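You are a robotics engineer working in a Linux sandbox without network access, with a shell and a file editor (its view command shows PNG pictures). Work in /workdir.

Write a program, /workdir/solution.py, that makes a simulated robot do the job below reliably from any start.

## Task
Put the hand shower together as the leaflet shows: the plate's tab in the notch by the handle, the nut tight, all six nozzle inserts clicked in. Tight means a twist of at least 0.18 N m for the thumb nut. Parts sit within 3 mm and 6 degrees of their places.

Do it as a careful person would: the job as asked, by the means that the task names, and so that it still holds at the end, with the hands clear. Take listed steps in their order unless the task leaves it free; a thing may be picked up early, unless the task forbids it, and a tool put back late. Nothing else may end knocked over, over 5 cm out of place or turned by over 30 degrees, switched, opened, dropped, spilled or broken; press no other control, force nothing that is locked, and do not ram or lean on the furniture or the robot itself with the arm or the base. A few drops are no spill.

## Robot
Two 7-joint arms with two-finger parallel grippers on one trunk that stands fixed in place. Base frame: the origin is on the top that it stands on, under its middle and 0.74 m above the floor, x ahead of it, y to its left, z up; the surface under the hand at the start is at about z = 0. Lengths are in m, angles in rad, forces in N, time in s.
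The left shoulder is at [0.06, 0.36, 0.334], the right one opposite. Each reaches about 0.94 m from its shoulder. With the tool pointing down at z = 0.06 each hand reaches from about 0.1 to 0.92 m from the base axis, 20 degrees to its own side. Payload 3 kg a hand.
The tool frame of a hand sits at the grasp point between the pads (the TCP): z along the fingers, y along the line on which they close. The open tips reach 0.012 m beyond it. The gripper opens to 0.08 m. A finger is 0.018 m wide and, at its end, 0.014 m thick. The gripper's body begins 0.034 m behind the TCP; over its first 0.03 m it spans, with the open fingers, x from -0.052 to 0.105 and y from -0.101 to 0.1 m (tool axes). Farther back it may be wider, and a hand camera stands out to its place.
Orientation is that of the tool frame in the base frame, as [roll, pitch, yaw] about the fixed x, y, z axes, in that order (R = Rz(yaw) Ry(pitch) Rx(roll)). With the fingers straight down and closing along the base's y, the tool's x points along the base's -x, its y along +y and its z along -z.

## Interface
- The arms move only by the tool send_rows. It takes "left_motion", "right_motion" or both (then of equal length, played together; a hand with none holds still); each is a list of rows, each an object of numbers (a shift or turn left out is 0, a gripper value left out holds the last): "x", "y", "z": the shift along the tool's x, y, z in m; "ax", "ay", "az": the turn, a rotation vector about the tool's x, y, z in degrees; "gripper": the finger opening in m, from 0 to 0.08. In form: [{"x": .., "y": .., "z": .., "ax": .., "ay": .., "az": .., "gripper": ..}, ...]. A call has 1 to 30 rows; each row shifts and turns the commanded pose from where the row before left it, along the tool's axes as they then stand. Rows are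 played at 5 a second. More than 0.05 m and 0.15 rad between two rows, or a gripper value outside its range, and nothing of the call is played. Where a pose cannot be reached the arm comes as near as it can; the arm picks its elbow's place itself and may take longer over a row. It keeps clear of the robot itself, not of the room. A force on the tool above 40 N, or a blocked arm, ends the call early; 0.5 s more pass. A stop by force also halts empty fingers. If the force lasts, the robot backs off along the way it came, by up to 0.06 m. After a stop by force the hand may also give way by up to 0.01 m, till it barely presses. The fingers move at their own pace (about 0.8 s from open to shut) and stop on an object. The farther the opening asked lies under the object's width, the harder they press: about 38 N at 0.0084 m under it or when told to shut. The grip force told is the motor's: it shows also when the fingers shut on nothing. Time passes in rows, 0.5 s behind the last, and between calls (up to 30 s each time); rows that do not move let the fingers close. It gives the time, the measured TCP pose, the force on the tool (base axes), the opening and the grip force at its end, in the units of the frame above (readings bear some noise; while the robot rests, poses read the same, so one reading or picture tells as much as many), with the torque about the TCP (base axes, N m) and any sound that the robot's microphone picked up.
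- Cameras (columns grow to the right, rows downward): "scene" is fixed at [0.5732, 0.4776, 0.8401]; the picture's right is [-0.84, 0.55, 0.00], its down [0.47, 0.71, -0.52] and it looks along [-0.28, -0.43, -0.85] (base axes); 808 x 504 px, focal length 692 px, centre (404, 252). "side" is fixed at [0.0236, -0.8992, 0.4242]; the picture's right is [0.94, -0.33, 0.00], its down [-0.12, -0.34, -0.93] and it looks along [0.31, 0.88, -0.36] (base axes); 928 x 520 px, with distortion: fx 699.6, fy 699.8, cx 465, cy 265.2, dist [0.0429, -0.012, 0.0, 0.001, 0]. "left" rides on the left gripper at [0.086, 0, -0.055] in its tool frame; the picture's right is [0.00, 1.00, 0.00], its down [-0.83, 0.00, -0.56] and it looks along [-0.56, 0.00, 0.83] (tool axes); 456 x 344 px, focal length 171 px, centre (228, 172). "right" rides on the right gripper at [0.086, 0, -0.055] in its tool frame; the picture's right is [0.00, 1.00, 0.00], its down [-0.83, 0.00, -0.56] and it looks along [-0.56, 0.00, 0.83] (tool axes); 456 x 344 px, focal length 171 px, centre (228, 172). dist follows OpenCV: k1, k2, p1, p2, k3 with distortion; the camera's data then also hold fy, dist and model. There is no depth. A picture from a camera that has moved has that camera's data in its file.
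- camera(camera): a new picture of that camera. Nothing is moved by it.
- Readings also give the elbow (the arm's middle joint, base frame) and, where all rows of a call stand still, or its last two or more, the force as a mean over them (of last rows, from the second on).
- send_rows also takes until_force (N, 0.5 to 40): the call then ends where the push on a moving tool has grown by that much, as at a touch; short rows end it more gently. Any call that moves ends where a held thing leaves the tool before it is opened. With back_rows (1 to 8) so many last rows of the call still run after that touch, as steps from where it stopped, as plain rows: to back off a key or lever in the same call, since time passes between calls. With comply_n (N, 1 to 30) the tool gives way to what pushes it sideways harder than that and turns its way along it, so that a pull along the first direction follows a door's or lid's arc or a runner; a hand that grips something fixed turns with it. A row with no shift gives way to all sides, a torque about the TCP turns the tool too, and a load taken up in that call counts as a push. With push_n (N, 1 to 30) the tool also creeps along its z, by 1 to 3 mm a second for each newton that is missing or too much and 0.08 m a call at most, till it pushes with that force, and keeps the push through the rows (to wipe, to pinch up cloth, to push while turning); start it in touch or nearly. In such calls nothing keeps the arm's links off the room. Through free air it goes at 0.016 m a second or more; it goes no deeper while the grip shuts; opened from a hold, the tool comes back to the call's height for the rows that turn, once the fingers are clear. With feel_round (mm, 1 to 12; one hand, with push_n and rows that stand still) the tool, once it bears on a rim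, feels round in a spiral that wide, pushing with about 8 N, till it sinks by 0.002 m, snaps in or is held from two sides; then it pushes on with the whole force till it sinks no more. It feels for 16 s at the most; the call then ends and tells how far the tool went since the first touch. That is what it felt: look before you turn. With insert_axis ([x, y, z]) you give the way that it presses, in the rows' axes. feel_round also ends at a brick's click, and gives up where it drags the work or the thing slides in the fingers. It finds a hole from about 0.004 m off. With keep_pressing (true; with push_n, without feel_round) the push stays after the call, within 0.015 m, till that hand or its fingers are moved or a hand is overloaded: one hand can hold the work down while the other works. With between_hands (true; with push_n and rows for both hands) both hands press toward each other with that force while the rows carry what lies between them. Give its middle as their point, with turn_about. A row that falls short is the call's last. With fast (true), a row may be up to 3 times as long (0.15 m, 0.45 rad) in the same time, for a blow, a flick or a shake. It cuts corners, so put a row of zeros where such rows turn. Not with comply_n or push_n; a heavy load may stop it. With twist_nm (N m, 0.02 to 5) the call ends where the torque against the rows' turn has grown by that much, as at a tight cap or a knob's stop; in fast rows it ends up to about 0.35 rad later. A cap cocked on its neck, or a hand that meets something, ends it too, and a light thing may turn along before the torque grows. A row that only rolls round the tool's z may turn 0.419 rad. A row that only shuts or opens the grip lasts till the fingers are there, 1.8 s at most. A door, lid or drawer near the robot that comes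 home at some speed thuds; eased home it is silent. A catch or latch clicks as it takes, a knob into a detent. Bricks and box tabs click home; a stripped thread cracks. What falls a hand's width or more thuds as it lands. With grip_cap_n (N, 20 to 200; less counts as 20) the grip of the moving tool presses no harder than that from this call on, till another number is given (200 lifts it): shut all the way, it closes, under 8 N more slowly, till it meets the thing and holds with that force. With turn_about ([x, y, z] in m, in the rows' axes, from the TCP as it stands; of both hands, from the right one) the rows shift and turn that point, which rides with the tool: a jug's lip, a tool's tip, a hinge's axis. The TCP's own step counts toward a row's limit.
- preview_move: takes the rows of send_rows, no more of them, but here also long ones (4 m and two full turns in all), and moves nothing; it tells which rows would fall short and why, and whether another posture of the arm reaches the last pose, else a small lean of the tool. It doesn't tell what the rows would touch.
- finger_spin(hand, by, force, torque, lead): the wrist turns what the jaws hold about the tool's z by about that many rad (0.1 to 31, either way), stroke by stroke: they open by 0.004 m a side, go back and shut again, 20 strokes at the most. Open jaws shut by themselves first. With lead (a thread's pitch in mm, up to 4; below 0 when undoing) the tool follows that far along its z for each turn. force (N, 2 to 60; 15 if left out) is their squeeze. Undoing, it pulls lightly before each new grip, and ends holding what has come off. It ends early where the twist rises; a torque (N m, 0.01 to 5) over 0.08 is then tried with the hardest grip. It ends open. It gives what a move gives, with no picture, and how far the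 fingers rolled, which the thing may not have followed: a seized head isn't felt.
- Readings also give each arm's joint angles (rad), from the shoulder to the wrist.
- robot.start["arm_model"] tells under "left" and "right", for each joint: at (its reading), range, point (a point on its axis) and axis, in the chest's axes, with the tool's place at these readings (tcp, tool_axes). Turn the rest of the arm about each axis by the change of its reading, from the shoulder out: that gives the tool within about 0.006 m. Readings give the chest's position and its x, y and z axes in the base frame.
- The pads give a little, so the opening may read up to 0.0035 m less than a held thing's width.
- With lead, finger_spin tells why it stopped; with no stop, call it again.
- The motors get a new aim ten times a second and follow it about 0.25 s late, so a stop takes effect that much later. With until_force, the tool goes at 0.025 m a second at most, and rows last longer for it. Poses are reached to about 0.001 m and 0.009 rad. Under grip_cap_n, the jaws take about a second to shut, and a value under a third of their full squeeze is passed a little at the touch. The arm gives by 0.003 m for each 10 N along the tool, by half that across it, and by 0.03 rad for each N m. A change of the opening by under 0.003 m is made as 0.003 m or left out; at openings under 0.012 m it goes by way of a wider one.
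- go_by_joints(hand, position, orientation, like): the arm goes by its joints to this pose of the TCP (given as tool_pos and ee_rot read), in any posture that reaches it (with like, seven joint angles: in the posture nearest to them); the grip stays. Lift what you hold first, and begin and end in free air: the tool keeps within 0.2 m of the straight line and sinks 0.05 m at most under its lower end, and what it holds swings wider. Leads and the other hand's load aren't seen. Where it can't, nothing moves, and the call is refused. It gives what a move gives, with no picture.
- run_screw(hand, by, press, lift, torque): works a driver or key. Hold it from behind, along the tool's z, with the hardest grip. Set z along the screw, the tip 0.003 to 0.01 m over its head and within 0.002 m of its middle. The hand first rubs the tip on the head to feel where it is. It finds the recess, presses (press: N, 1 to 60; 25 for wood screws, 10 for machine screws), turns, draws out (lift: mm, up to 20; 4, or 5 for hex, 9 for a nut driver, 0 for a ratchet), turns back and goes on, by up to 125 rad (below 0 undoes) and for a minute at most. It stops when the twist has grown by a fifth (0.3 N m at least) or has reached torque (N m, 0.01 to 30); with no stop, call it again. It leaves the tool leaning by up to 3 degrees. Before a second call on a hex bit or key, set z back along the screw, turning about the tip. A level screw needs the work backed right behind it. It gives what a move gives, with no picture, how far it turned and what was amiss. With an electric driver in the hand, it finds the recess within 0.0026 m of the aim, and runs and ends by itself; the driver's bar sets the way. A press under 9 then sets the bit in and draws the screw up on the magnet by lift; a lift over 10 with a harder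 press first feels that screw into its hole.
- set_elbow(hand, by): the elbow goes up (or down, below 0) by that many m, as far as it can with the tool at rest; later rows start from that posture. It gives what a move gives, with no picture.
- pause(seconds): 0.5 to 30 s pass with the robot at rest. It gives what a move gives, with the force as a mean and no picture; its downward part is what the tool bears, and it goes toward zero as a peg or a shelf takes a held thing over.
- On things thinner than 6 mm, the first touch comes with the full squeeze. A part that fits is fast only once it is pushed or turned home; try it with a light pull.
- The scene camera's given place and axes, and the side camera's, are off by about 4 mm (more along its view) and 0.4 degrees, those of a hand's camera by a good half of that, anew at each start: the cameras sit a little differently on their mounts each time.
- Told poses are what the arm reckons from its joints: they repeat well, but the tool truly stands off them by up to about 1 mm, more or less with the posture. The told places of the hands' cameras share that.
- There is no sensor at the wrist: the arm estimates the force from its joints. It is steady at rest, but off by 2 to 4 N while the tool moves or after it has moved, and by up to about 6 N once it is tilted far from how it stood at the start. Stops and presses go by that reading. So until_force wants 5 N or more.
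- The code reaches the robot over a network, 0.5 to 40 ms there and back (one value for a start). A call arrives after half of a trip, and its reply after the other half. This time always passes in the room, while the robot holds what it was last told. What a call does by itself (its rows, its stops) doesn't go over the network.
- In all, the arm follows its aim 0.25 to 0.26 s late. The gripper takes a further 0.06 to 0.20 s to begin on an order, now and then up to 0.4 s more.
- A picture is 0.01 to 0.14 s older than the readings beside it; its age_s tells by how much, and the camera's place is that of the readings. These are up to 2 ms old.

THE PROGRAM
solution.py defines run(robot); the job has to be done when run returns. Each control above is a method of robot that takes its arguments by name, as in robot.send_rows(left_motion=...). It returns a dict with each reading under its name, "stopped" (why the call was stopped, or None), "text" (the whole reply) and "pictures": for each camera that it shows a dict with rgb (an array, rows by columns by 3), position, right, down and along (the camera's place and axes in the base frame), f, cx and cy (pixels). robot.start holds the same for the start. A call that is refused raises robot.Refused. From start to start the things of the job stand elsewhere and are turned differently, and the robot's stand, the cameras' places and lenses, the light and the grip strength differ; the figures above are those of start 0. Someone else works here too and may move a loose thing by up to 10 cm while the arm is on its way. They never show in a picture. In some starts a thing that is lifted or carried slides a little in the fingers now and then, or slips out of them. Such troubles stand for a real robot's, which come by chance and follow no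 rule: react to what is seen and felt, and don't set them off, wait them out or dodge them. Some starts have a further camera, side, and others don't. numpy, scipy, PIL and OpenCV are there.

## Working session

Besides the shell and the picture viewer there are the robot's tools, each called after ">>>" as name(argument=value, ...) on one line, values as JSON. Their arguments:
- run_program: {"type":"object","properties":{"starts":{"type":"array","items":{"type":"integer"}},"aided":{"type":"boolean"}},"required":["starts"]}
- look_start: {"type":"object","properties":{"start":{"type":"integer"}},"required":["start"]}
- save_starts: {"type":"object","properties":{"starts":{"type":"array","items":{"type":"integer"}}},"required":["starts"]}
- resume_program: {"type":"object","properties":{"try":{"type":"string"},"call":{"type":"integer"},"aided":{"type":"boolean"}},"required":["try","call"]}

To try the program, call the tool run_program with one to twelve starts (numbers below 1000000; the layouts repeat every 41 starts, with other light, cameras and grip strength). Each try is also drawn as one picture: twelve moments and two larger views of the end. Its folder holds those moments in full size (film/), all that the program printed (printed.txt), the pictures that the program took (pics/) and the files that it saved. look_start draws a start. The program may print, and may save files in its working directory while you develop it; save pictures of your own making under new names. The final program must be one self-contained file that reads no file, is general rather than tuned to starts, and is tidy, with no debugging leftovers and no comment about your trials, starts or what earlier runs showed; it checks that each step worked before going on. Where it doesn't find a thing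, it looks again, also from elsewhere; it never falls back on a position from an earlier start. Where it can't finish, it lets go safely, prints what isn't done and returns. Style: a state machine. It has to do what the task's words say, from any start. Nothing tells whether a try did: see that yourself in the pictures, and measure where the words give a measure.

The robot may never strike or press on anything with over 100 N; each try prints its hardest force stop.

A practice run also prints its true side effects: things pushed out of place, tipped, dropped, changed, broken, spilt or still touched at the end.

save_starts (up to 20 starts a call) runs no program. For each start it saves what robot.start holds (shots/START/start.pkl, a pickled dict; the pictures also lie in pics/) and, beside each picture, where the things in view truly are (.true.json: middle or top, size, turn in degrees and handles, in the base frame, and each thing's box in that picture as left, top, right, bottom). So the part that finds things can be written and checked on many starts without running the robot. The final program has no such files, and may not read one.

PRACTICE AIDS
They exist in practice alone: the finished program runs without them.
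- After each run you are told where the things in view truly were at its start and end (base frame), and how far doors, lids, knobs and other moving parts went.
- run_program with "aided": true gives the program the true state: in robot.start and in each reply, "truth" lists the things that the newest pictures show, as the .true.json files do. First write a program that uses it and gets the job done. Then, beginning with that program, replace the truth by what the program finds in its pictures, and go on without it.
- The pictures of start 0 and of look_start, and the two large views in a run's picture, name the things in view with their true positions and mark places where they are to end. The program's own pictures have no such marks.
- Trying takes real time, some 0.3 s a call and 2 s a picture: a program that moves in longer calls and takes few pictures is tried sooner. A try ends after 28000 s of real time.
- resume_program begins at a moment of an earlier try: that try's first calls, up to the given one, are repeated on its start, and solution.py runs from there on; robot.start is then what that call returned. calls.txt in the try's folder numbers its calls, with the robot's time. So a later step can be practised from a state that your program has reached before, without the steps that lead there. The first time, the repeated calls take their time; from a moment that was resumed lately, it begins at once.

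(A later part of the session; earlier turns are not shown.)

```bash
cd /workdir; mkdir -p dev; cat > dev/sum.py <<'E'
import json,pickle,glob,numpy as np
for s in range(44):
    d=pickle.load(open(f'shots/{s}/start.pkl','rb'))
    th={}
    for f in glob.glob(f'shots/{s}/pics/*.true.json'):
        for t in json.load(open(f))['things']:
            th[(t['name'],tuple(t['centre']))]=t
    print('==',s,list(d['pictures']),'L',d['left_tool_pos'],'R',d['right_tool_pos'],'scene',d['pictures']['scene']['position'].round(2), d['pictures']['scene']['f'],d['pictures']['left']['f'], d['chest position'])
    ins=[t for t in th.values() if t['name']=='nozzle insert']
    out=[]
    for t in th.values():
        if t['name']!='nozzle insert': out.append(f"{t['name'][:9]} {t['centre'][:2]} y{t['yaw']:.0f}")
    print('   ',' | '.join(sorted(out)))
    print('    ins',len(ins),np.mean([t['centre'] for t in ins],0).round(3),ins[0]['yaw'], set((t['name'],tuple(t['size'])) for t in th.values()) if s<6 else '')
E
python3 dev/sum.py
python3 - <<'E'
from PIL import Image
import pickle
for k in range(4):
    W=Image.new('RGB',(606*3,378*4))
    for i in range(12):
        s=k*12+i
        if s>43: break
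        d=pickle.load(open(f'/workdir/shots/{s}/start.pkl','rb'))
        W.paste(Image.fromarray(d['pictures']['scene']['rgb']).resize((606,378)),((i%3)*606,(i//3)*378))
    W.save(f'/workdir/dev/sc{k}.png')
E
```

```text
== 0 ['scene', 'right', 'left', 'side'] L [0.6634, 0.0319, 0.2505] R [0.4522, -0.4867, 0.2867] scene [0.57 0.48 0.84] 692.4 171.3 [-0.0001, 0.0, 0.334]
    face plat [0.346, 0.177] y-63 | flow disc [0.197, 0.118] y-68 | leaflet [0.561, -0.108] y-85 | rotor [0.099, 0.207] y-75 | shower bo [0.19, -0.091] y-67 | spray rin [0.336, 0.31] y-118 | thumb nut [0.255, -0.373] y-75
    ins 6 [ 0.375 -0.28   0.015] -90.0 {('flow disc', (0.054, 0.054, 0.009)), ('shower body', (0.258, 0.112, 0.056)), ('rotor', (0.028, 0.028, 0.012)), ('thumb nut', (0.034, 0.034, 0.012)), ('face plate', (0.119, 0.112, 0.019)), ('spray ring', (0.041, 0.041, 0.008)), ('leaflet', (0.42, 0.193, 0.265)), ('nozzle insert', (0.02, 0.02, 0.017))}
== 1 ['scene', 'right', 'left', 'side'] L [0.6145, -0.0737, 0.319] R [0.4656, -0.5155, 0.3489] scene [ 0.09 -0.21  0.99] 627.2 171.3 [0.0, -0.0001, 0.3341]
    face plat [0.352, -0.022] y-70 | flow disc [0.109, -0.134] y-118 | leaflet [0.567, -0.185] y-93 | rotor [0.137, -0.061] y-59 | shower bo [0.227, -0.261] y-93 | spray rin [0.186, 0.015] y-86 | thumb nut [0.236, -0.49] y-104
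    ins 6 [ 0.375 -0.48   0.015] -90.0 {('flow disc', (0.054, 0.054, 0.009)), ('shower body', (0.258, 0.112, 0.056)), ('rotor', (0.028, 0.028, 0.012)), ('thumb nut', (0.034, 0.034, 0.012)), ('face plate', (0.119, 0.112, 0.019)), ('spray ring', (0.041, 0.041, 0.008)), ('leaflet', (0.42, 0.193, 0.265)), ('nozzle insert', (0.02, 0.02, 0.017))}
== 2 ['scene', 'right', 'left', 'side'] L [0.6304, -0.031, 0.3251] R [0.4033, -0.5251, 0.242] scene [-0.03 -0.75  0.74] 552.9 171.3 [0.0002, -0.0001, 0.3341]
    face plat [0.339, 0.073] y-102 | flow disc [0.205, 0.03] y-102 | leaflet [0.602, -0.082] y-93 | rotor [0.113, 0.091] y-90 | shower bo [0.203, -0.208] y-90 | spray rin [0.396, 0.209] y-98 | thumb nut [0.214, -0.471] y-109
    ins 6 [ 0.375 -0.38   0.015] -90.0 {('flow disc', (0.054, 0.054, 0.009)), ('shower body', (0.258, 0.112, 0.056)), ('rotor', (0.028, 0.028, 0.012)), ('thumb nut', (0.034, 0.034, 0.012)), ('face plate', (0.119, 0.112, 0.019)), ('spray ring', (0.041, 0.041, 0.008)), ('leaflet', (0.42, 0.193, 0.265)), ('nozzle insert', (0.02, 0.02, 0.017))}
== 3 ['scene', 'right', 'left', 'side'] L [0.5943, -0.0178, 0.2595] R [0.3407, -0.4235, 0.2903] scene [-0.2   0.27  0.71] 692.4 171.3 [-0.0002, 0.0001, 0.334]
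    face plat [0.376, -0.073] y-75 | flow disc [0.186, -0.105] y-85 | leaflet [0.595, -0.285] y-88 | rotor [0.231, -0.03] y-62 | shower bo [0.239, -0.318] y-94 | spray rin [0.374, 0.094] y-127 | thumb nut [0.14, -0.555] y-61
    ins 6 [ 0.375 -0.48   0.015] -90.0 {('flow disc', (0.054, 0.054, 0.009)), ('shower body', (0.258, 0.112, 0.056)), ('rotor', (0.028, 0.028, 0.012)), ('thumb nut', (0.034, 0.034, 0.012)), ('face plate', (0.119, 0.112, 0.019)), ('spray ring', (0.041, 0.041, 0.008)), ('leaflet', (0.42, 0.193, 0.265)), ('nozzle insert', (0.02, 0.02, 0.017))}
== 4 ['scene', 'right', 'left', 'side'] L [0.5532, -0.0856, 0.2856] R [0.4838, -0.4999, 0.264] scene [ 0.01 -0.88  0.61] 541.8 171.3 [-0.0001, -0.0, 0.3339]
    face plat [0.353, -0.034] y-56 | flow disc [0.142, -0.063] y-60 | leaflet [0.604, -0.224] y-91 | rotor [0.182, 0.027] y-76 | shower bo [0.253, -0.334] y-90 | spray rin [0.269, 0.098] y-114 | thumb nut [0.147, -0.51] y-108
    ins 6 [ 0.375 -0.48   0.015] -90.0 {('flow disc', (0.054, 0.054, 0.009)), ('shower body', (0.258, 0.112, 0.056)), ('rotor', (0.028, 0.028, 0.012)), ('thumb nut', (0.034, 0.034, 0.012)), ('face plate', (0.119, 0.112, 0.019)), ('spray ring', (0.041, 0.041, 0.008)), ('leaflet', (0.42, 0.193, 0.265)), ('nozzle insert', (0.02, 0.02, 0.017))}
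== 5 ['scene', 'right', 'left', 'side'] L [0.4758, -0.0956, 0.2598] R [0.3457, -0.4678, 0.3078] scene [ 0.04 -0.15  1.01] 692.4 171.3 [0.0001, 0.0001, 0.334]
    face plat [0.402, 0.017] y-86 | flow disc [0.258, -0.046] y-105 | leaflet [0.586, -0.193] y-91 | rotor [0.113, 0.033] y-76 | shower bo [0.233, -0.307] y-85 | spray rin [0.221, 0.071] y-105 | thumb nut [0.122, -0.49] y-108
    ins 6 [ 0.375 -0.43   0.015] -90.0 {('flow disc', (0.054, 0.054, 0.009)), ('shower body', (0.258, 0.112, 0.056)), ('rotor', (0.028, 0.028, 0.012)), ('thumb nut', (0.034, 0.034, 0.012)), ('face plate', (0.119, 0.112, 0.019)), ('spray ring', (0.041, 0.041, 0.008)), ('leaflet', (0.42, 0.193, 0.265)), ('nozzle insert', (0.02, 0.02, 0.017))}
== 6 ['scene', 'right', 'left', 'side'] L [0.4852, -0.0004, 0.3017] R [0.3739, -0.5259, 0.2889] scene [ 0.13 -1.19  0.85] 692.4 171.3 [0.0, -0.0001, 0.334]
    face plat [0.359, 0.042] y-80 | flow disc [0.225, -0.067] y-124 | leaflet [0.561, -0.048] y-95 | rotor [0.144, -0.048] y-70 | shower bo [0.2, -0.258] y-90 | spray rin [0.218, 0.141] y-103 | thumb nut [0.212, -0.428] y-65
    ins 6 [ 0.375 -0.43   0.015] -90.0 
== 7 ['scene', 'right', 'left', 'side'] L [0.5158, -0.0846, 0.3098] R [0.3916, -0.4452, 0.2606] scene [0.01 0.22 0.87] 672.5 171.3 [0.0001, 0.0001, 0.334]
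    face plat [0.361, -0.042] y-32 | flow disc [0.144, -0.059] y-115 | leaflet [0.581, -0.281] y-88 | rotor [0.249, -0.038] y-77 | shower bo [0.217, -0.281] y-110 | spray rin [0.369, 0.084] y-97 | thumb nut [0.25, -0.567] y-67
    ins 6 [ 0.375 -0.48   0.015] -90.0 
== 8 ['scene', 'right', 'left', 'side'] L [0.5941, -0.1099, 0.2883] R [0.3922, -0.5747, 0.2772] scene [ 0.04 -0.87  0.71] 607.0 171.3 [0.0, -0.0, 0.3339]
    face plat [0.444, 0.063] y-94 | flow disc [0.357, -0.068] y-93 | leaflet [0.606, -0.244] y-87 | rotor [0.319, 0.015] y-115 | shower bo [0.292, -0.308] y-81 | spray rin [0.276, 0.083] y-103 | thumb nut [0.317, -0.487] y-125
    ins 6 [ 0.425 -0.43   0.015] -90.0 
== 9 ['scene', 'right', 'left', 'side'] L [0.5559, -0.0634, 0.3219] R [0.3713, -0.5206, 0.2903] scene [ 0.   -0.15  1.02] 692.4 171.3 [-0.0001, -0.0, 0.3339]
    face plat [0.378, 0.062] y-95 | flow disc [0.113, -0.043] y-76 | leaflet [0.593, -0.165] y-89 | rotor [0.137, 0.069] y-73 | shower bo [0.232, -0.282] y-100 | spray rin [0.204, 0.155] y-54 | thumb nut [0.134, -0.508] y-111
    ins 6 [ 0.375 -0.43   0.015] -90.0 
== 10 ['scene', 'right', 'left', 'side'] L [0.5574, -0.0522, 0.2701] R [0.3484, -0.4585, 0.3176] scene [ 0.6  -0.86  0.62] 581.0 171.3 [0.0002, 0.0, 0.334]
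    face plat [0.375, -0.005] y-85 | flow disc [0.225, -0.049] y-94 | leaflet [0.584, -0.26] y-95 | rotor [0.105, -0.048] y-62 | shower bo [0.218, -0.293] y-111 | spray rin [0.214, 0.045] y-112 | thumb nut [0.218, -0.479] y-77
    ins 6 [ 0.375 -0.48   0.015] -90.0 
== 11 ['scene', 'right', 'left', 'side'] L [0.555, -0.0745, 0.2986] R [0.3887, -0.5591, 0.3163] scene [ 0.03 -0.89  0.63] 550.1 171.3 [-0.0001, 0.0001, 0.3343]
    face plat [0.38, -0.005] y-85 | flow disc [0.225, -0.039] y-117 | leaflet [0.594, -0.215] y-83 | rotor [0.251, 0.038] y-61 | shower bo [0.229, -0.283] y-96 | spray rin [0.172, 0.121] y-52 | thumb nut [0.173, -0.507] y-105
    ins 6 [ 0.375 -0.43   0.015] -90.0 
== 12 ['scene', 'right', 'left', 'side'] L [0.5914, -0.0636, 0.2787] R [0.4323, -0.5177, 0.3059] scene [ 0.06 -0.86  0.66] 608.5 171.3 [-0.0001, -0.0, 0.334]
    face plat [0.372, -0.092] y-43 | flow disc [0.164, -0.09] y-59 | leaflet [0.597, -0.292] y-94 | rotor [0.325, 0.055] y-91 | shower bo [0.216, -0.274] y-89 | spray rin [0.294, 0.129] y-117 | thumb nut [0.155, -0.455] y-53
    ins 6 [ 0.375 -0.48   0.015] -90.0 
== 13 ['scene', 'right', 'left', 'side'] L [0.4844, -0.0292, 0.3052] R [0.3778, -0.5311, 0.3193] scene [ 0.02 -0.11  1.02] 689.5 171.3 [-0.0001, 0.0001, 0.3339]
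    face plat [0.298, 0.043] y-58 | flow disc [0.069, -0.083] y-110 | leaflet [0.544, -0.113] y-93 | rotor [0.089, 0.004] y-87 | shower bo [0.2, -0.243] y-90 | spray rin [0.115, 0.167] y-88 | thumb nut [0.063, -0.478] y-52
    ins 6 [ 0.325 -0.43   0.015] -90.0 
== 14 ['scene', 'right', 'left', 'side'] L [0.5503, -0.0015, 0.2924] R [0.387, -0.551, 0.2847] scene [ 0.   -1.15  0.86] 692.4 171.3 [-0.0001, 0.0002, 0.3339]
    face plat [0.355, -0.005] y-62 | flow disc [0.216, -0.075] y-101 | leaflet [0.565, -0.12] y-94 | rotor [0.082, -0.056] y-125 | shower bo [0.227, -0.278] y-106 | spray rin [0.255, 0.155] y-62 | thumb nut [0.11, -0.466] y-128
    ins 6 [ 0.375 -0.48   0.015] -90.0 
== 15 ['scene', 'right', 'left', 'side'] L [0.5432, -0.0141, 0.2419] R [0.3481, -0.4092, 0.2846] scene [ 0.1  -0.76  0.72] 615.1 171.3 [0.0001, -0.0002, 0.3341]
    face plat [0.384, 0.02] y-84 | flow disc [0.275, 0.056] y-94 | leaflet [0.599, -0.055] y-92 | rotor [0.139, 0.028] y-100 | shower bo [0.206, -0.241] y-93 | spray rin [0.228, 0.231] y-127 | thumb nut [0.198, -0.454] y-83
    ins 6 [ 0.375 -0.38   0.015] -90.0 
== 16 ['scene', 'right', 'left', 'side'] L [0.6212, -0.0335, 0.3437] R [0.3895, -0.5474, 0.3056] scene [ 0.09 -0.16  1.01] 629.8 171.3 [-0.0001, 0.0, 0.3341]
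    face plat [0.347, -0.029] y-66 | flow disc [0.099, -0.154] y-112 | leaflet [0.558, -0.26] y-91 | rotor [0.158, -0.01] y-91 | shower bo [0.257, -0.286] y-93 | spray rin [0.163, 0.112] y-80 | thumb nut [0.22, -0.524] y-105
    ins 6 [ 0.375 -0.48   0.015] -90.0 
== 17 ['scene', 'right', 'left', 'side'] L [0.5463, -0.0899, 0.318] R [0.4417, -0.543, 0.318] scene [ 0.07 -1.02  0.47] 574.3 171.3 [0.0001, 0.0001, 0.3341]
    face plat [0.367, -0.008] y-72 | flow disc [0.236, -0.053] y-116 | leaflet [0.579, -0.187] y-88 | rotor [0.169, -0.038] y-81 | shower bo [0.252, -0.285] y-85 | spray rin [0.168, 0.08] y-91 | thumb nut [0.165, -0.564] y-126
    ins 6 [ 0.375 -0.48   0.015] -90.0 
== 18 ['scene', 'right', 'left', 'side'] L [0.5971, -0.0546, 0.3239] R [0.4137, -0.523, 0.3517] scene [ 0.04 -0.69  0.87] 606.3 171.3 [-0.0, -0.0, 0.3339]
    face plat [0.365, -0.056] y-66 | flow disc [0.115, -0.171] y-112 | leaflet [0.593, -0.065] y-84 | rotor [0.21, -0.072] y-108 | shower bo [0.238, -0.305] y-93 | spray rin [0.18, 0.063] y-91 | thumb nut [0.119, -0.526] y-60
    ins 6 [ 0.375 -0.48   0.015] -90.0 
== 19 ['scene', 'right', 'left', 'side'] L [0.5431, -0.0307, 0.2739] R [0.4337, -0.4581, 0.3518] scene [ 0.17 -0.87  0.7 ] 552.5 171.3 [0.0002, -0.0, 0.334]
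    face plat [0.332, -0.015] y-92 | flow disc [0.191, -0.048] y-58 | leaflet [0.562, -0.292] y-97 | rotor [0.118, 0.016] y-119 | shower bo [0.21, -0.292] y-102 | spray rin [0.238, 0.157] y-62 | thumb nut [0.218, -0.518] y-88
    ins 6 [ 0.375 -0.48   0.015] -90.0 
== 20 ['scene', 'right', 'left', 'side'] L [0.4844, -0.0295, 0.3115] R [0.3418, -0.4356, 0.3021] scene [ 0.58 -0.85  0.62] 640.1 171.3 [-0.0, 0.0, 0.3339]
    face plat [0.346, 0.035] y-76 | flow disc [0.102, -0.009] y-71 | leaflet [0.573, -0.111] y-100 | rotor [0.181, 0.058] y-62 | shower bo [0.22, -0.237] y-70 | spray rin [0.393, 0.197] y-69 | thumb nut [0.252, -0.49] y-58
    ins 6 [ 0.375 -0.38   0.015] -90.0 
== 21 ['scene', 'right', 'left', 'side'] L [0.5253, -0.1012, 0.3131] R [0.4248, -0.5199, 0.3519] scene [ 0.1  -0.72  0.86] 589.2 171.3 [-0.0001, -0.0001, 0.3338]
    face plat [0.35, 0.065] y-65 | leaflet [0.555, -0.091] y-87 | rotor [0.182, 0.131] y-124 | shower bo [0.228, -0.238] y-84 | spray rin [0.276, 0.228] y-127 | thumb nut [0.171, -0.459] y-79
    ins 6 [ 0.375 -0.38   0.015] -90.0 
== 22 ['scene', 'right', 'left', 'side'] L [0.5573, -0.0516, 0.2718] R [0.4527, -0.4963, 0.3094] scene [ 0.13 -0.9   0.61] 685.5 171.3 [0.0, -0.0, 0.3341]
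    face plat [0.35, -0.003] y-71 | flow disc [0.161, 0.045] y-130 | leaflet [0.571, -0.022] y-82 | rotor [0.173, 0.146] y-91 | shower bo [0.19, -0.191] y-96 | spray rin [0.296, 0.161] y-75 | thumb nut [0.186, -0.366] y-73
    ins 6 [ 0.375 -0.38   0.015] -90.0 
== 23 ['scene', 'right', 'left', 'side'] L [0.551, -0.1012, 0.3268] R [0.4249, -0.5548, 0.2684] scene [-0.12 -0.82  0.62] 613.0 171.3 [0.0001, -0.0002, 0.334]
    face plat [0.396, 0.045] y-83 | flow disc [0.405, -0.136] y-112 | leaflet [0.613, -0.199] y-94 | rotor [0.226, 0.035] y-96 | shower bo [0.258, -0.279] y-102 | spray rin [0.181, 0.103] y-54 | thumb nut [0.281, -0.516] y-111
    ins 6 [ 0.425 -0.43   0.015] -90.0 
== 24 ['scene', 'right', 'left', 'side'] L [0.5522, -0.0874, 0.3009] R [0.4401, -0.5422, 0.265] scene [ 0.14 -0.89  0.66] 581.0 171.3 [-0.0001, 0.0, 0.3341]
    face plat [0.348, 0.005] y-83 | flow disc [0.19, -0.021] y-111 | leaflet [0.58, -0.04] y-79 | rotor [0.097, 0.011] y-67 | shower bo [0.197, -0.231] y-97 | spray rin [0.171, 0.17] y-102 | thumb nut [0.135, -0.475] y-88
    ins 6 [ 0.375 -0.43   0.015] -90.0 
== 25 ['scene', 'right', 'left', 'side'] L [0.5733, -0.0819, 0.3197] R [0.3831, -0.5519, 0.2583] scene [ 0.12 -0.79  0.8 ] 513.5 171.3 [-0.0001, -0.0001, 0.334]
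    face plat [0.346, -0.062] y-81 | flow disc [0.209, -0.099] y-100 | leaflet [0.559, -0.243] y-95 | rotor [0.311, 0.051] y-66 | shower bo [0.245, -0.287] y-99 | spray rin [0.221, 0.038] y-60 | thumb nut [0.108, -0.515] y-62
    ins 6 [ 0.375 -0.48   0.015] -90.0 
== 26 ['scene', 'right', 'left', 'side'] L [0.4841, -0.0339, 0.3177] R [0.423, -0.4806, 0.3516] scene [ 0.2  -0.72  0.86] 604.6 171.3 [-0.0, -0.0001, 0.3338]
    face plat [0.393, -0.088] y-34 | flow disc [0.177, -0.118] y-105 | leaflet [0.613, -0.099] y-89 | rotor [0.185, 0.05] y-53 | shower bo [0.223, -0.307] y-88 | spray rin [0.215, 0.118] y-115 | thumb nut [0.125, -0.463] y-75
    ins 6 [ 0.375 -0.48   0.015] -90.0 
== 27 ['scene', 'right', 'left', 'side'] L [0.5269, -0.0175, 0.2604] R [0.3673, -0.4515, 0.2852] scene [-0.    0.04  1.02] 664.3 171.3 [-0.0, 0.0002, 0.3339]
    face plat [0.339, 0.154] y-85 | flow disc [0.25, 0.041] y-85 | leaflet [0.58, 0.049] y-85 | rotor [0.234, 0.231] y-74 | shower bo [0.208, -0.148] y-66 | spray rin [0.266, 0.309] y-93 | thumb nut [0.255, -0.341] y-76
    ins 6 [ 0.375 -0.28   0.015] -90.0 
== 28 ['scene', 'right', 'left', 'side'] L [0.6348, -0.0505, 0.2964] R [0.3242, -0.4176, 0.3176] scene [ 0.21 -1.1   0.98] 692.4 171.3 [0.0001, 0.0001, 0.334]
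    face plat [0.349, -0.032] y-100 | flow disc [0.138, -0.076] y-115 | leaflet [0.564, -0.233] y-84 | rotor [0.249, -0.118] y-128 | shower bo [0.246, -0.316] y-95 | spray rin [0.168, 0.09] y-117 | thumb nut [0.115, -0.481] y-87
    ins 6 [ 0.375 -0.48   0.015] -90.0 
== 29 ['scene', 'right', 'left', 'side'] L [0.5575, -0.0523, 0.2893] R [0.4185, -0.5163, 0.2623] scene [-0.06 -0.73  0.72] 585.3 171.3 [0.0001, -0.0, 0.3342]
    face plat [0.395, 0.033] y-70 | flow disc [0.325, -0.112] y-71 | leaflet [0.62, -0.094] y-80 | rotor [0.161, 0.087] y-103 | shower bo [0.307, -0.302] y-91 | spray rin [0.232, 0.05] y-51 | thumb nut [0.18, -0.413] y-123
    ins 6 [ 0.425 -0.43   0.015] -90.0 
== 30 ['scene', 'right', 'left', 'side'] L [0.5719, 0.0222, 0.2822] R [0.4583, -0.4903, 0.2957] scene [ 0.15 -0.89  0.61] 692.4 171.3 [0.0002, 0.0001, 0.334]
    face plat [0.364, 0.154] y-31 | flow disc [0.209, 0.144] y-97 | leaflet [0.595, -0.089] y-90 | rotor [0.077, 0.098] y-117 | shower bo [0.197, -0.095] y-84 | spray rin [0.207, 0.264] y-117 | thumb nut [0.257, -0.306] y-70
    ins 6 [ 0.375 -0.28   0.015] -90.0 
== 31 ['scene', 'right', 'left', 'side'] L [0.5518, -0.095, 0.3419] R [0.3926, -0.5263, 0.3164] scene [ 0.06 -0.87  0.64] 578.7 171.3 [0.0002, 0.0001, 0.3342]
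    face plat [0.334, -0.001] y-82 | flow disc [0.148, -0.025] y-104 | leaflet [0.568, -0.159] y-90 | rotor [0.232, 0.023] y-83 | shower bo [0.207, -0.247] y-90 | spray rin [0.333, 0.142] y-118 | thumb nut [0.13, -0.454] y-122
    ins 6 [ 0.375 -0.43   0.015] -90.0 
== 32 ['scene', 'right', 'left', 'side'] L [0.6541, -0.0107, 0.2502] R [0.435, -0.5115, 0.325] scene [ 0.18 -0.84  0.74] 577.6 171.3 [0.0002, -0.0001, 0.3341]
    face plat [0.354, -0.061] y-47 | flow disc [0.184, -0.052] y-103 | leaflet [0.581, -0.12] y-86 | rotor [0.094, -0.029] y-91 | shower bo [0.215, -0.296] y-86 | spray rin [0.157, 0.137] y-70 | thumb nut [0.137, -0.482] y-87
    ins 6 [ 0.375 -0.48   0.015] -90.0 
== 33 ['scene', 'right', 'left', 'side'] L [0.5183, -0.0516, 0.3518] R [0.4496, -0.4983, 0.3232] scene [-0.03 -0.83  0.68] 521.9 171.3 [-0.0001, -0.0001, 0.3341]
    face plat [0.378, -0.048] y-81 | flow disc [0.186, -0.044] y-70 | leaflet [0.592, -0.263] y-86 | rotor [0.274, -0.042] y-75 | shower bo [0.229, -0.266] y-91 | spray rin [0.221, 0.075] y-54 | thumb nut [0.227, -0.524] y-107
    ins 6 [ 0.375 -0.48   0.015] -90.0 
== 34 ['scene', 'right', 'left', 'side'] L [0.5754, -0.0244, 0.2733] R [0.3765, -0.4887, 0.3026] scene [ 0.14 -0.1   1.02] 692.4 171.3 [0.0001, -0.0, 0.334]
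    face plat [0.355, -0.053] y-60 | flow disc [0.166, -0.107] y-88 | leaflet [0.558, -0.065] y-88 | rotor [0.094, 0.079] y-105 | shower bo [0.225, -0.304] y-78 | spray rin [0.347, 0.068] y-84 | thumb nut [0.265, -0.533] y-64
    ins 6 [ 0.375 -0.43   0.015] -90.0 
== 35 ['scene', 'right', 'left', 'side'] L [0.5567, -0.0518, 0.2989] R [0.4392, -0.5091, 0.3327] scene [ 0.05 -0.96  0.49] 587.2 171.3 [-0.0002, -0.0, 0.334]
    face plat [0.352, -0.028] y-92 | flow disc [0.09, -0.178] y-110 | leaflet [0.565, -0.233] y-86 | rotor [0.181, -0.019] y-53 | shower bo [0.24, -0.282] y-80 | spray rin [0.223, 0.154] y-53 | thumb nut [0.153, -0.499] y-57
    ins 6 [ 0.375 -0.48   0.015] -90.0 
== 36 ['scene', 'right', 'left', 'side'] L [0.542, -0.0883, 0.3418] R [0.3812, -0.5532, 0.2654] scene [ 0.13 -0.19  1.01] 692.4 171.3 [-0.0, 0.0003, 0.3339]
    face plat [0.381, -0.014] y-93 | flow disc [0.138, -0.067] y-72 | leaflet [0.61, -0.149] y-87 | rotor [0.278, 0.02] y-106 | shower bo [0.221, -0.272] y-76 | spray rin [0.278, 0.089] y-105 | thumb nut [0.134, -0.469] y-114
    ins 6 [ 0.375 -0.48   0.015] -90.0 
== 37 ['scene', 'right', 'left', 'side'] L [0.5862, -0.0312, 0.2977] R [0.4346, -0.4954, 0.3519] scene [ 0.29 -1.19  0.82] 692.4 171.3 [0.0001, -0.0, 0.334]
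    face plat [0.351, 0.044] y-74 | flow disc [0.14, -0.106] y-92 | leaflet [0.56, -0.206] y-93 | rotor [0.209, -0.022] y-110 | shower bo [0.244, -0.297] y-84 | spray rin [0.136, 0.186] y-67 | thumb nut [0.142, -0.473] y-78
    ins 6 [ 0.375 -0.43   0.015] -90.0 
== 38 ['scene', 'right', 'left', 'side'] L [0.5807, -0.0059, 0.2924] R [0.4462, -0.502, 0.3102] scene [ 0.16 -0.89  0.63] 545.6 171.3 [0.0001, -0.0001, 0.3338]
    face plat [0.347, 0.044] y-66 | flow disc [0.166, -0.012] y-80 | leaflet [0.545, -0.073] y-93 | rotor [0.081, 0.048] y-101 | shower bo [0.223, -0.29] y-81 | spray rin [0.231, 0.095] y-107 | thumb nut [0.202, -0.495] y-82
    ins 6 [ 0.375 -0.43   0.015] -90.0 
== 39 ['scene', 'right', 'left', 'side'] L [0.5477, -0.0103, 0.2899] R [0.4288, -0.5295, 0.3439] scene [ 0.12 -0.73  0.82] 566.8 171.3 [0.0, 0.0, 0.3339]
    face plat [0.347, -0.018] y-65 | flow disc [0.163, -0.075] y-103 | leaflet [0.583, -0.095] y-80 | rotor [0.092, 0.046] y-58 | shower bo [0.231, -0.274] y-98 | spray rin [0.199, 0.073] y-99 | thumb nut [0.166, -0.458] y-76
    ins 6 [ 0.375 -0.43   0.015] -90.0 
== 40 ['scene', 'right', 'left', 'side'] L [0.6379, -0.0011, 0.2774] R [0.4036, -0.5606, 0.2958] scene [ 0.46 -0.18  1.04] 654.5 171.3 [0.0001, 0.0001, 0.334]
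    face plat [0.347, 0.031] y-85 | flow disc [0.179, -0.07] y-69 | leaflet [0.536, -0.245] y-94 | rotor [0.124, 0.027] y-125 | shower bo [0.203, -0.268] y-85 | spray rin [0.144, 0.136] y-128 | thumb nut [0.145, -0.53] y-93
    ins 6 [ 0.325 -0.43   0.015] -90.0 
== 41 ['scene', 'right', 'left', 'side'] L [0.657, 0.0691, 0.2625] R [0.4506, -0.3597, 0.3176] scene [ 0.2  -1.05  0.83] 692.4 171.3 [0.0001, -0.0001, 0.334]
    face plat [0.346, 0.177] y-63 | flow disc [0.197, 0.118] y-68 | leaflet [0.561, -0.108] y-85 | rotor [0.099, 0.207] y-75 | shower bo [0.19, -0.091] y-67 | spray rin [0.336, 0.31] y-118 | thumb nut [0.255, -0.373] y-75
    ins 6 [ 0.375 -0.28   0.015] -90.0 
== 42 ['scene', 'right', 'left', 'side'] L [0.4831, -0.0462, 0.2612] R [0.3823, -0.4809, 0.2993] scene [ 0.04 -0.12  0.99] 692.4 171.3 [0.0, 0.0001, 0.334]
    face plat [0.352, -0.022] y-70 | flow disc [0.109, -0.134] y-118 | leaflet [0.567, -0.184] y-93 | rotor [0.137, -0.061] y-59 | shower bo [0.227, -0.261] y-93 | spray rin [0.186, 0.015] y-86 | thumb nut [0.236, -0.49] y-104
    ins 6 [ 0.375 -0.48   0.015] -90.0 
== 43 ['scene', 'right', 'left', 'side'] L [0.5564, -0.0687, 0.3272] R [0.3353, -0.4455, 0.3187] scene [ 0.62 -0.81  0.62] 623.2 171.3 [0.0, 0.0001, 0.334]
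    face plat [0.339, 0.073] y-102 | flow disc [0.205, 0.03] y-102 | leaflet [0.602, -0.083] y-93 | rotor [0.113, 0.091] y-90 | shower bo [0.203, -0.208] y-90 | spray rin [0.396, 0.209] y-98 | thumb nut [0.213, -0.471] y-109
    ins 6 [ 0.375 -0.38   0.015] -90.0 
```

View /workdir/dev/sc0.png

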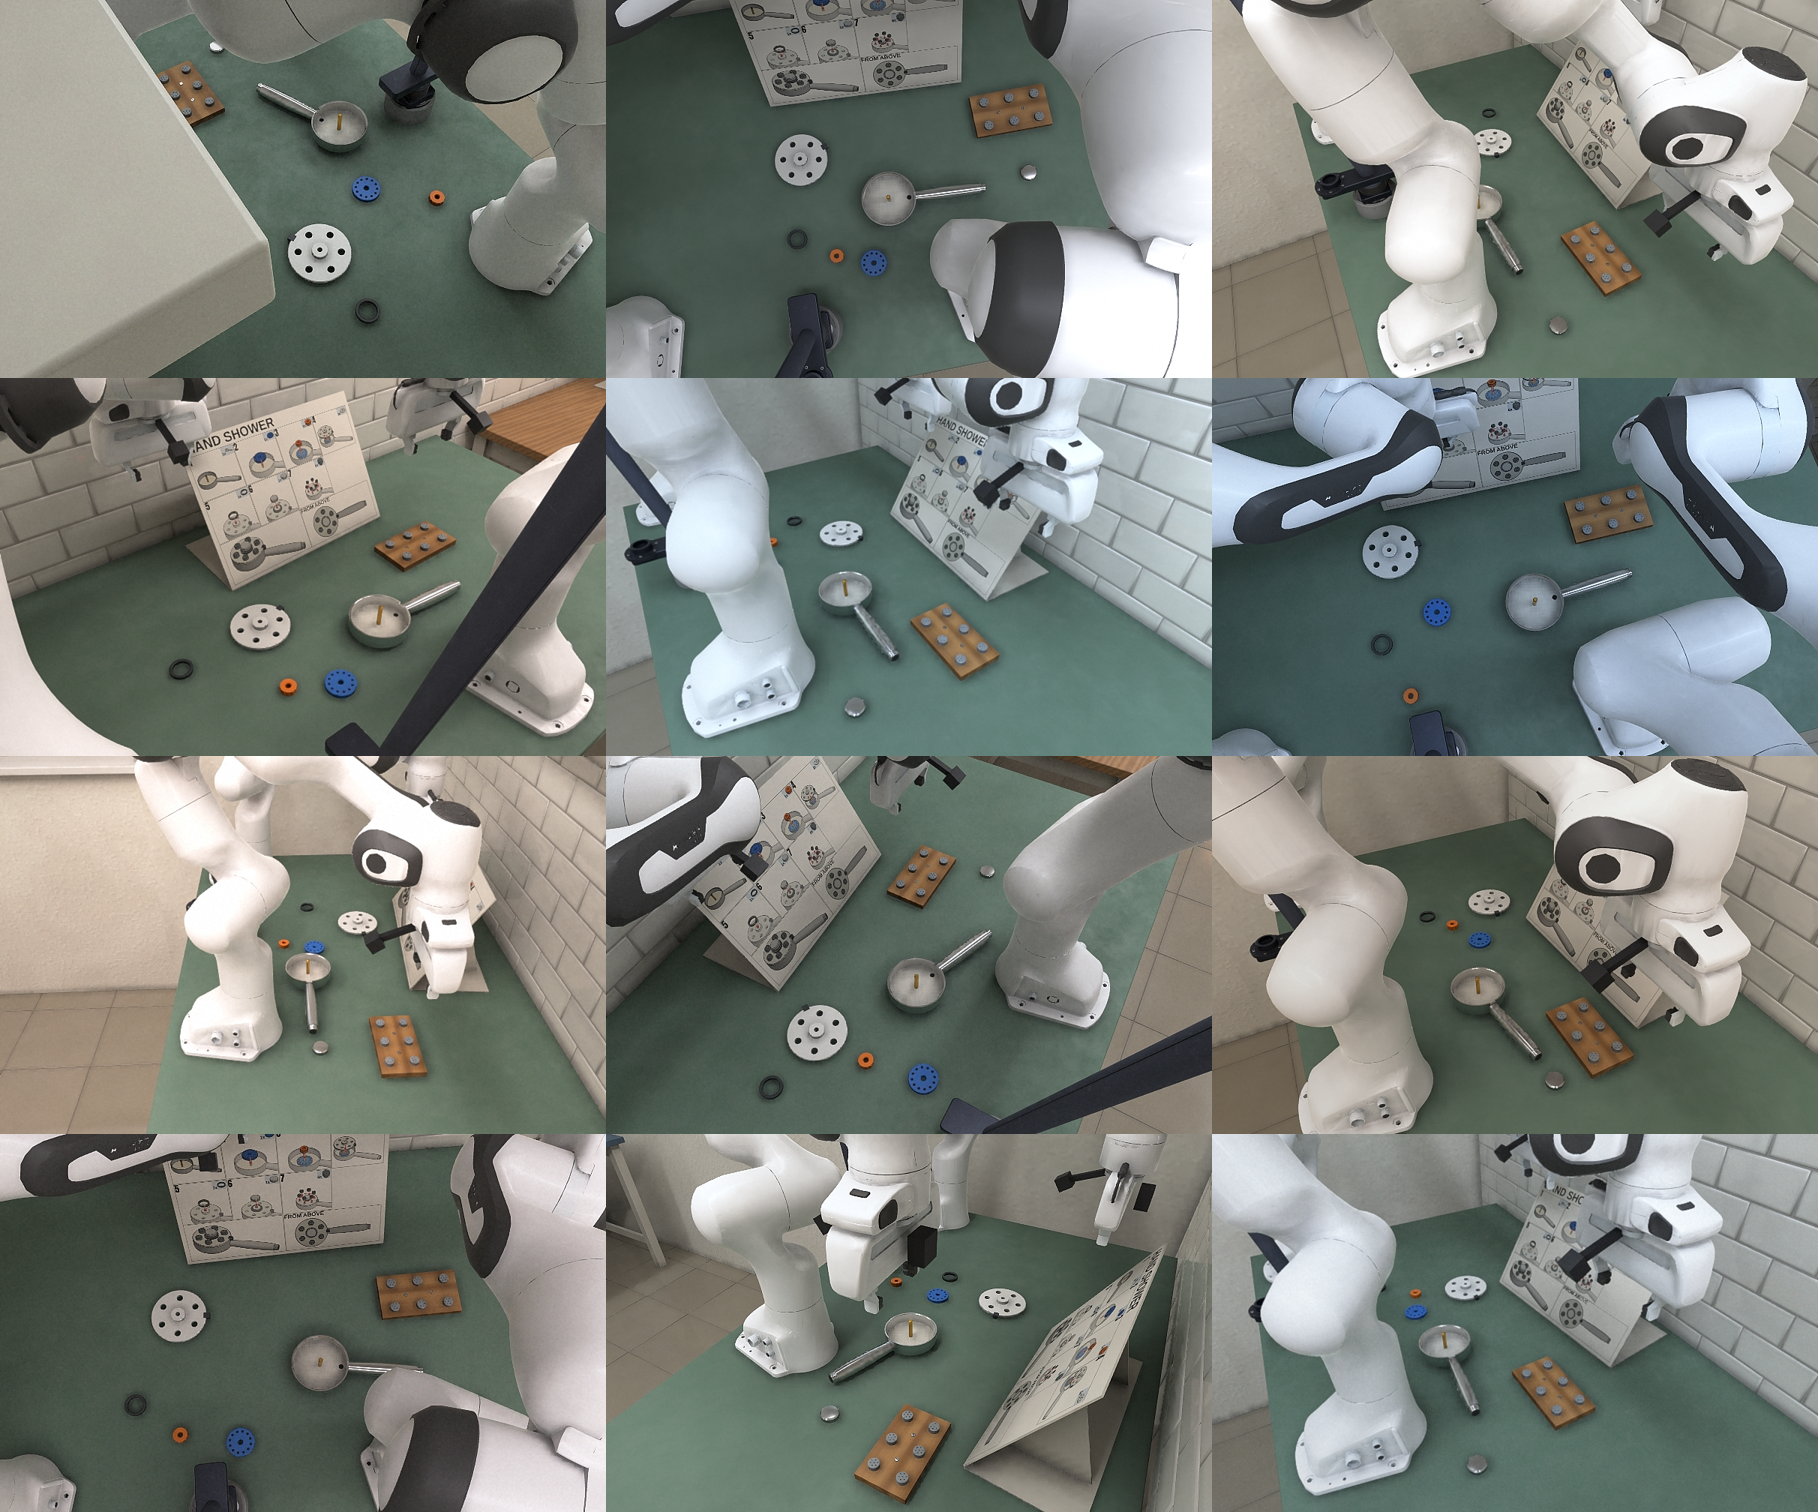

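View /workdir/dev/sc1.png

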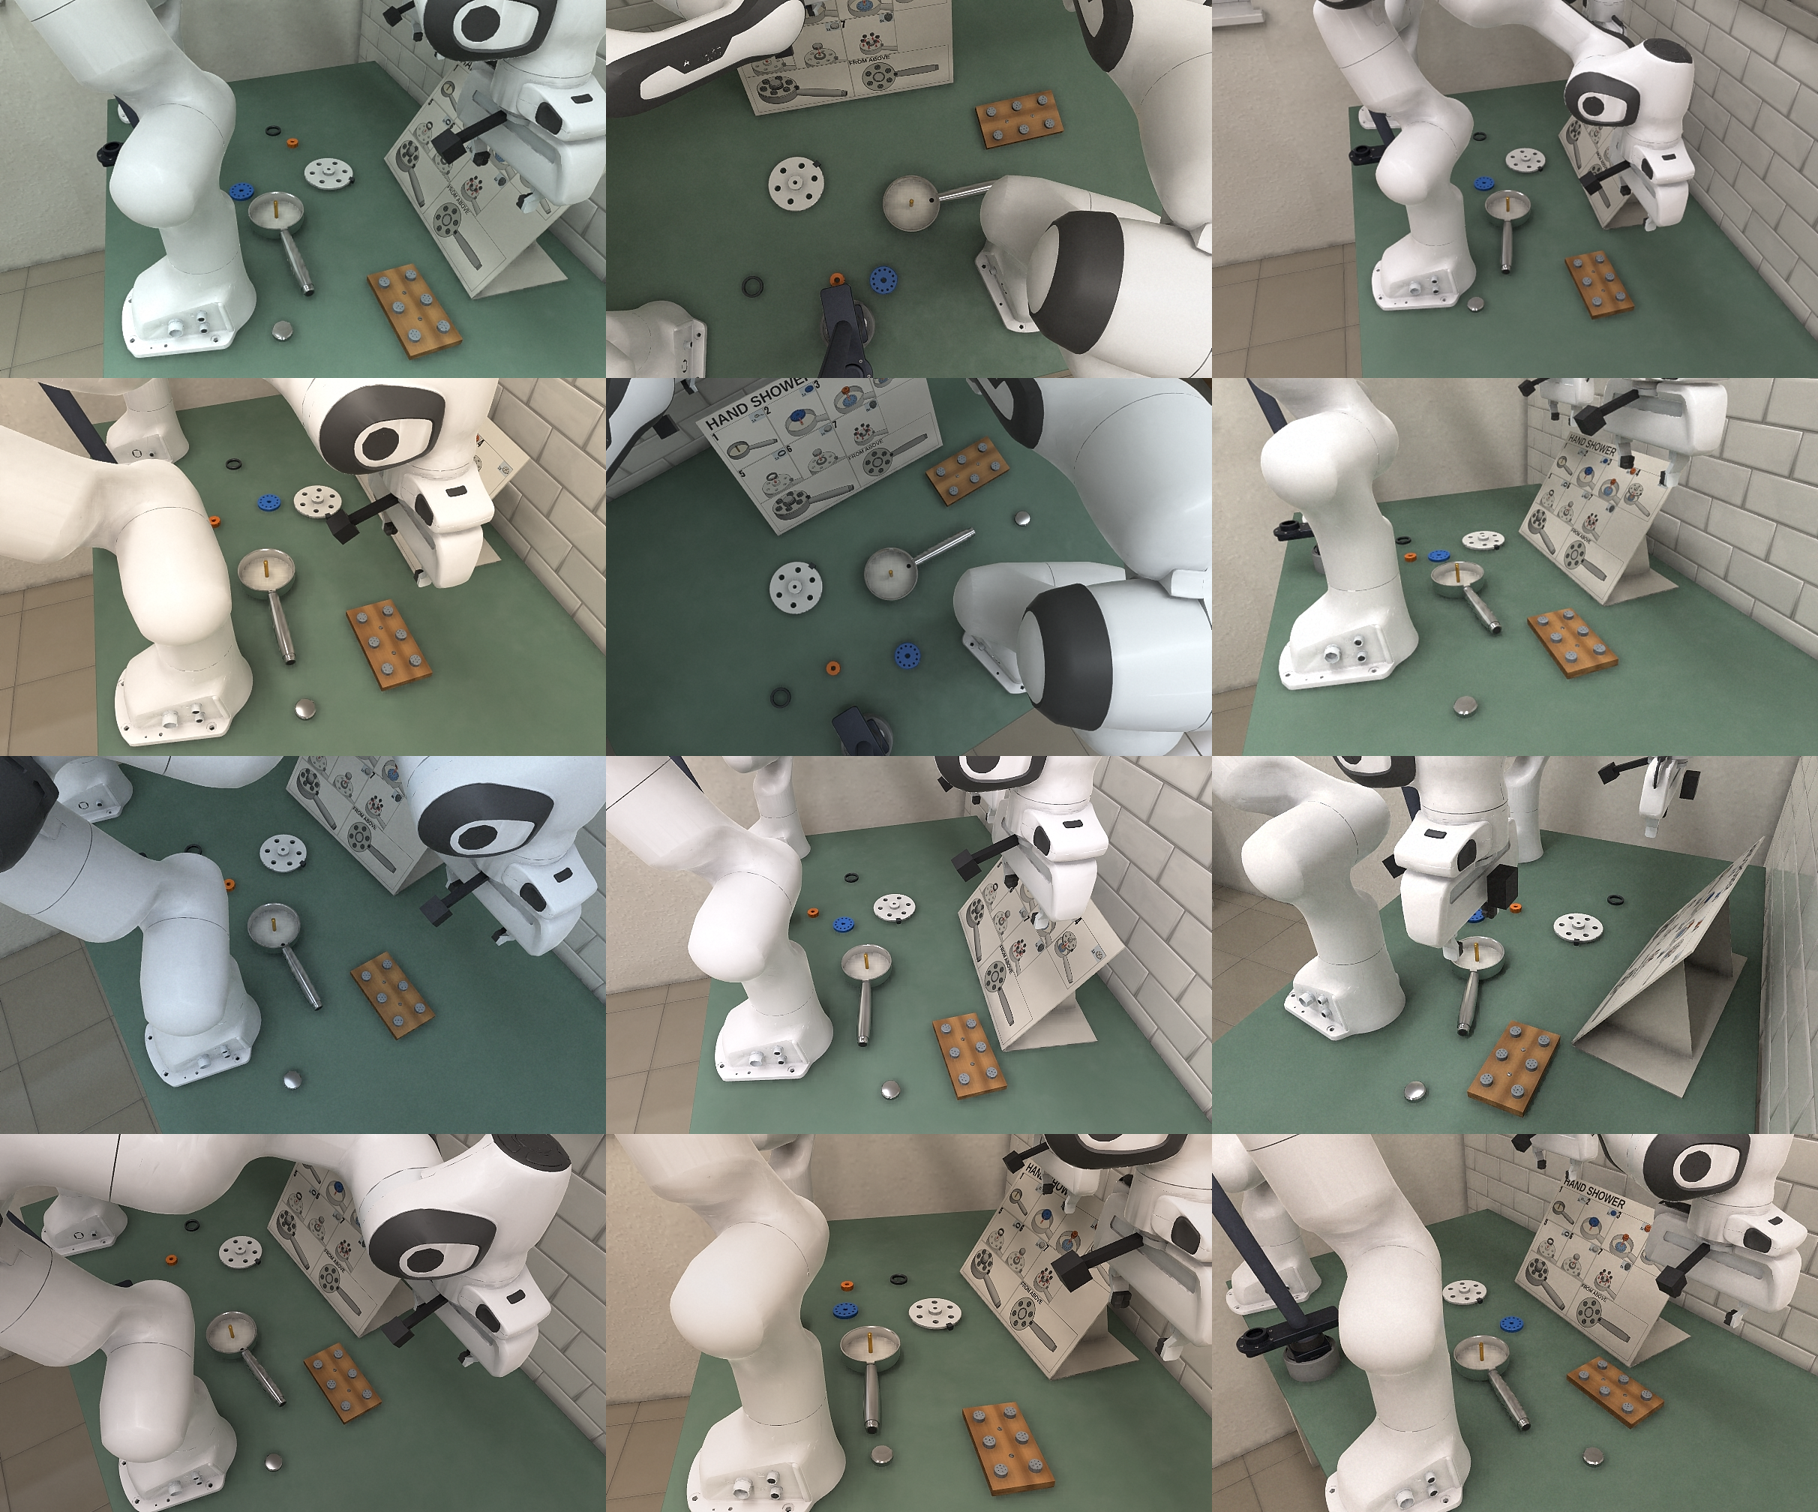

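View /workdir/runs/002_start1/pics/000_scene.png

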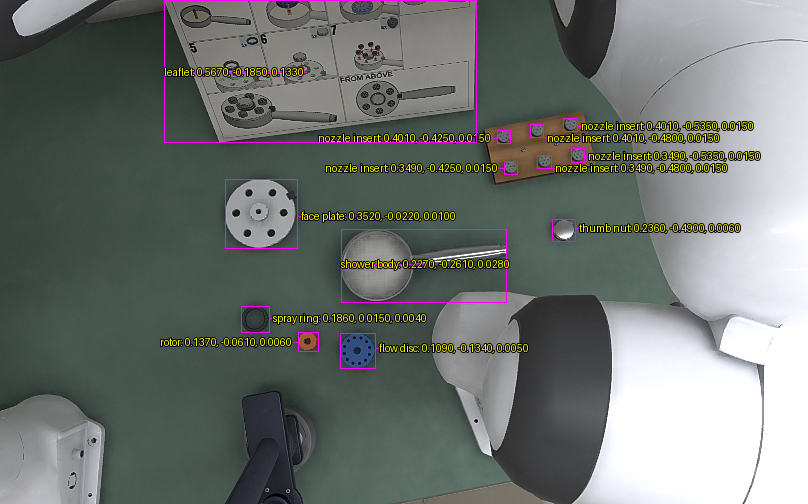

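```bash
cd /workdir; cat > dev/lib0.py <<'E'
import numpy as np, pickle, time
from scipy.spatial.transform import Rotation as Rot
from PIL import Image
def Rdown(yaw=0.0, tilt=0.0):
    # yaw (deg) about base z; tilt (deg) about the tool y
    return Rot.from_euler('z',yaw,degrees=True).as_matrix()@np.diag([-1.,1,-1])@Rot.from_euler('y',tilt,degrees=True).as_matrix()
class B:
    def __init__(s,robot):
        s.r=robot; s.last=robot.start; s.n=0; s.shots=[]
        s.cmd={h:s.pose(h) for h in('left','right')}
    def pose(s,h):
        return np.array(s.last[h+'_tool_pos']),Rot.from_euler('xyz',s.last[h+'_ee_rot']).as_matrix()
    def rows(s,h,p,R,step=0.045,ang=0.14,n=None,grip=None):
        p0,R0=s.cmd[h]; p=np.array(p,float)
        rv=Rot.from_matrix(R0.T@R).as_rotvec()
        n=n or int(max(1,np.ceil(np.linalg.norm(p-p0)/step),np.ceil(np.linalg.norm(rv)/ang)))
        out=[];Rc=R0
        for i in range(n):
            d=Rc.T@(p-p0)/n; a=np.degrees(rv/n)
            r=dict(x=d[0],y=d[1],z=d[2],ax=a[0],ay=a[1],az=a[2]); r={k:float(v) for k,v in r.items()}
            if grip is not None: r['gripper']=grip
            out.append(r); Rc=Rc@Rot.from_rotvec(rv/n).as_matrix()
        return out
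    def move(s,h,p,R=None,grip=None,step=0.045,n=None,show=False,**kw):
        if R is None: R=s.cmd[h][1]
        rows=s.rows(h,p,R,step=step,n=n,grip=grip)
        while rows:
            s.last=s.r.send_rows(**{h+'_motion':rows[:30]},**kw); rows=rows[30:]
        s.cmd[h]=(np.array(p,float),R)
        q,Q=s.pose(h)
        print(h,'to',np.round(p,4),'err mm',np.round((q-p)*1e3,1),'deg',np.round(np.degrees(Rot.from_matrix(Q@R.T).as_rotvec()),2),'F',s.last[h+'_force'],'w',s.last[h+'_width'],'stop',s.last['stopped'],'t',s.last['t'],list(s.last.get('pictures',{})))
        if show or s.last['stopped']: print(s.last['text'])
        if s.last['stopped']: s.cmd[h]=s.pose(h)
        return s.last
    def shot(s,cam,name):
        r=s.r.camera(camera=cam); p=r['pictures'][cam]
        Image.fromarray(p['rgb']).save(f'x_{name}.png')
        s.shots.append(dict(name=name,cam=cam,pic=p,read={k:v for k,v in r.items() if k!='pictures'},last={k:v for k,v in s.last.items() if k!='pictures'}))
        pickle.dump(s.shots,open('x_shots.pkl','wb'))
        return r
E
cat dev/lib0.py > solution.py; cat >> solution.py <<'E'
def run(robot):
    b=B(robot)
    print([a for a in dir(robot) if not a.startswith('_')])
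    print(robot.start.get('truth'))
    b.move('left',[0.5,0.25,0.36],show=True)
    b.move('left',[0.35,0.4,0.3])
    b.move('right',[0.40,-0.45,0.33])
    b.move('right',[0.42,-0.2,0.28],Rdown(0,0))
    r=b.shot('right','leaf0'); print(r['text']); print(r.keys())
    for i,(y,z,x) in enumerate([(-0.08,0.24,0.47),(-0.18,0.24,0.47),(-0.29,0.24,0.47),(-0.29,0.16,0.42),(-0.18,0.16,0.42),(-0.08,0.16,0.42)]):
        b.move('right',[x,y,z],Rdown(0,-15))
        b.shot('right',f'leaf{i+1}')
    b.move('right',[0.35,-0.1,0.2],Rdown(0,0))
    b.shot('right','over')
    for name,p in dict(plate=[0.352,-0.022,0.06],body=[0.231,-0.188,0.09],disc=[0.109,-0.134,0.03],rotor=[0.137,-0.061,0.03],ring=[0.186,0.015,0.03]).items():
        b.move('right',[p[0],p[1],0.15],Rdown(0,0))
        b.shot('right',name+'_hi')
        b.move('right',p,Rdown(0,0))
        b.shot('right',name)
        print(b.last['right_joint angles'])
        b.move('right',[p[0],p[1],0.15],Rdown(0,0))
    for name,p in dict(ins=[0.349,-0.425,0.04],nut=[0.236,-0.49,0.03]).items():
        b.move('right',[0.3,-0.25,0.15],Rdown(0,0)) if name=='ins' else None
        b.move('right',[p[0],p[1],0.15],Rdown(0,0))
        b.shot('right',name+'_hi')
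        b.move('right',p,Rdown(0,0))
        b.shot('right',name)
        print(b.last['right_joint angles'])
        b.move('right',[p[0],p[1],0.15],Rdown(0,0))
E
```

```text
(no output)
```

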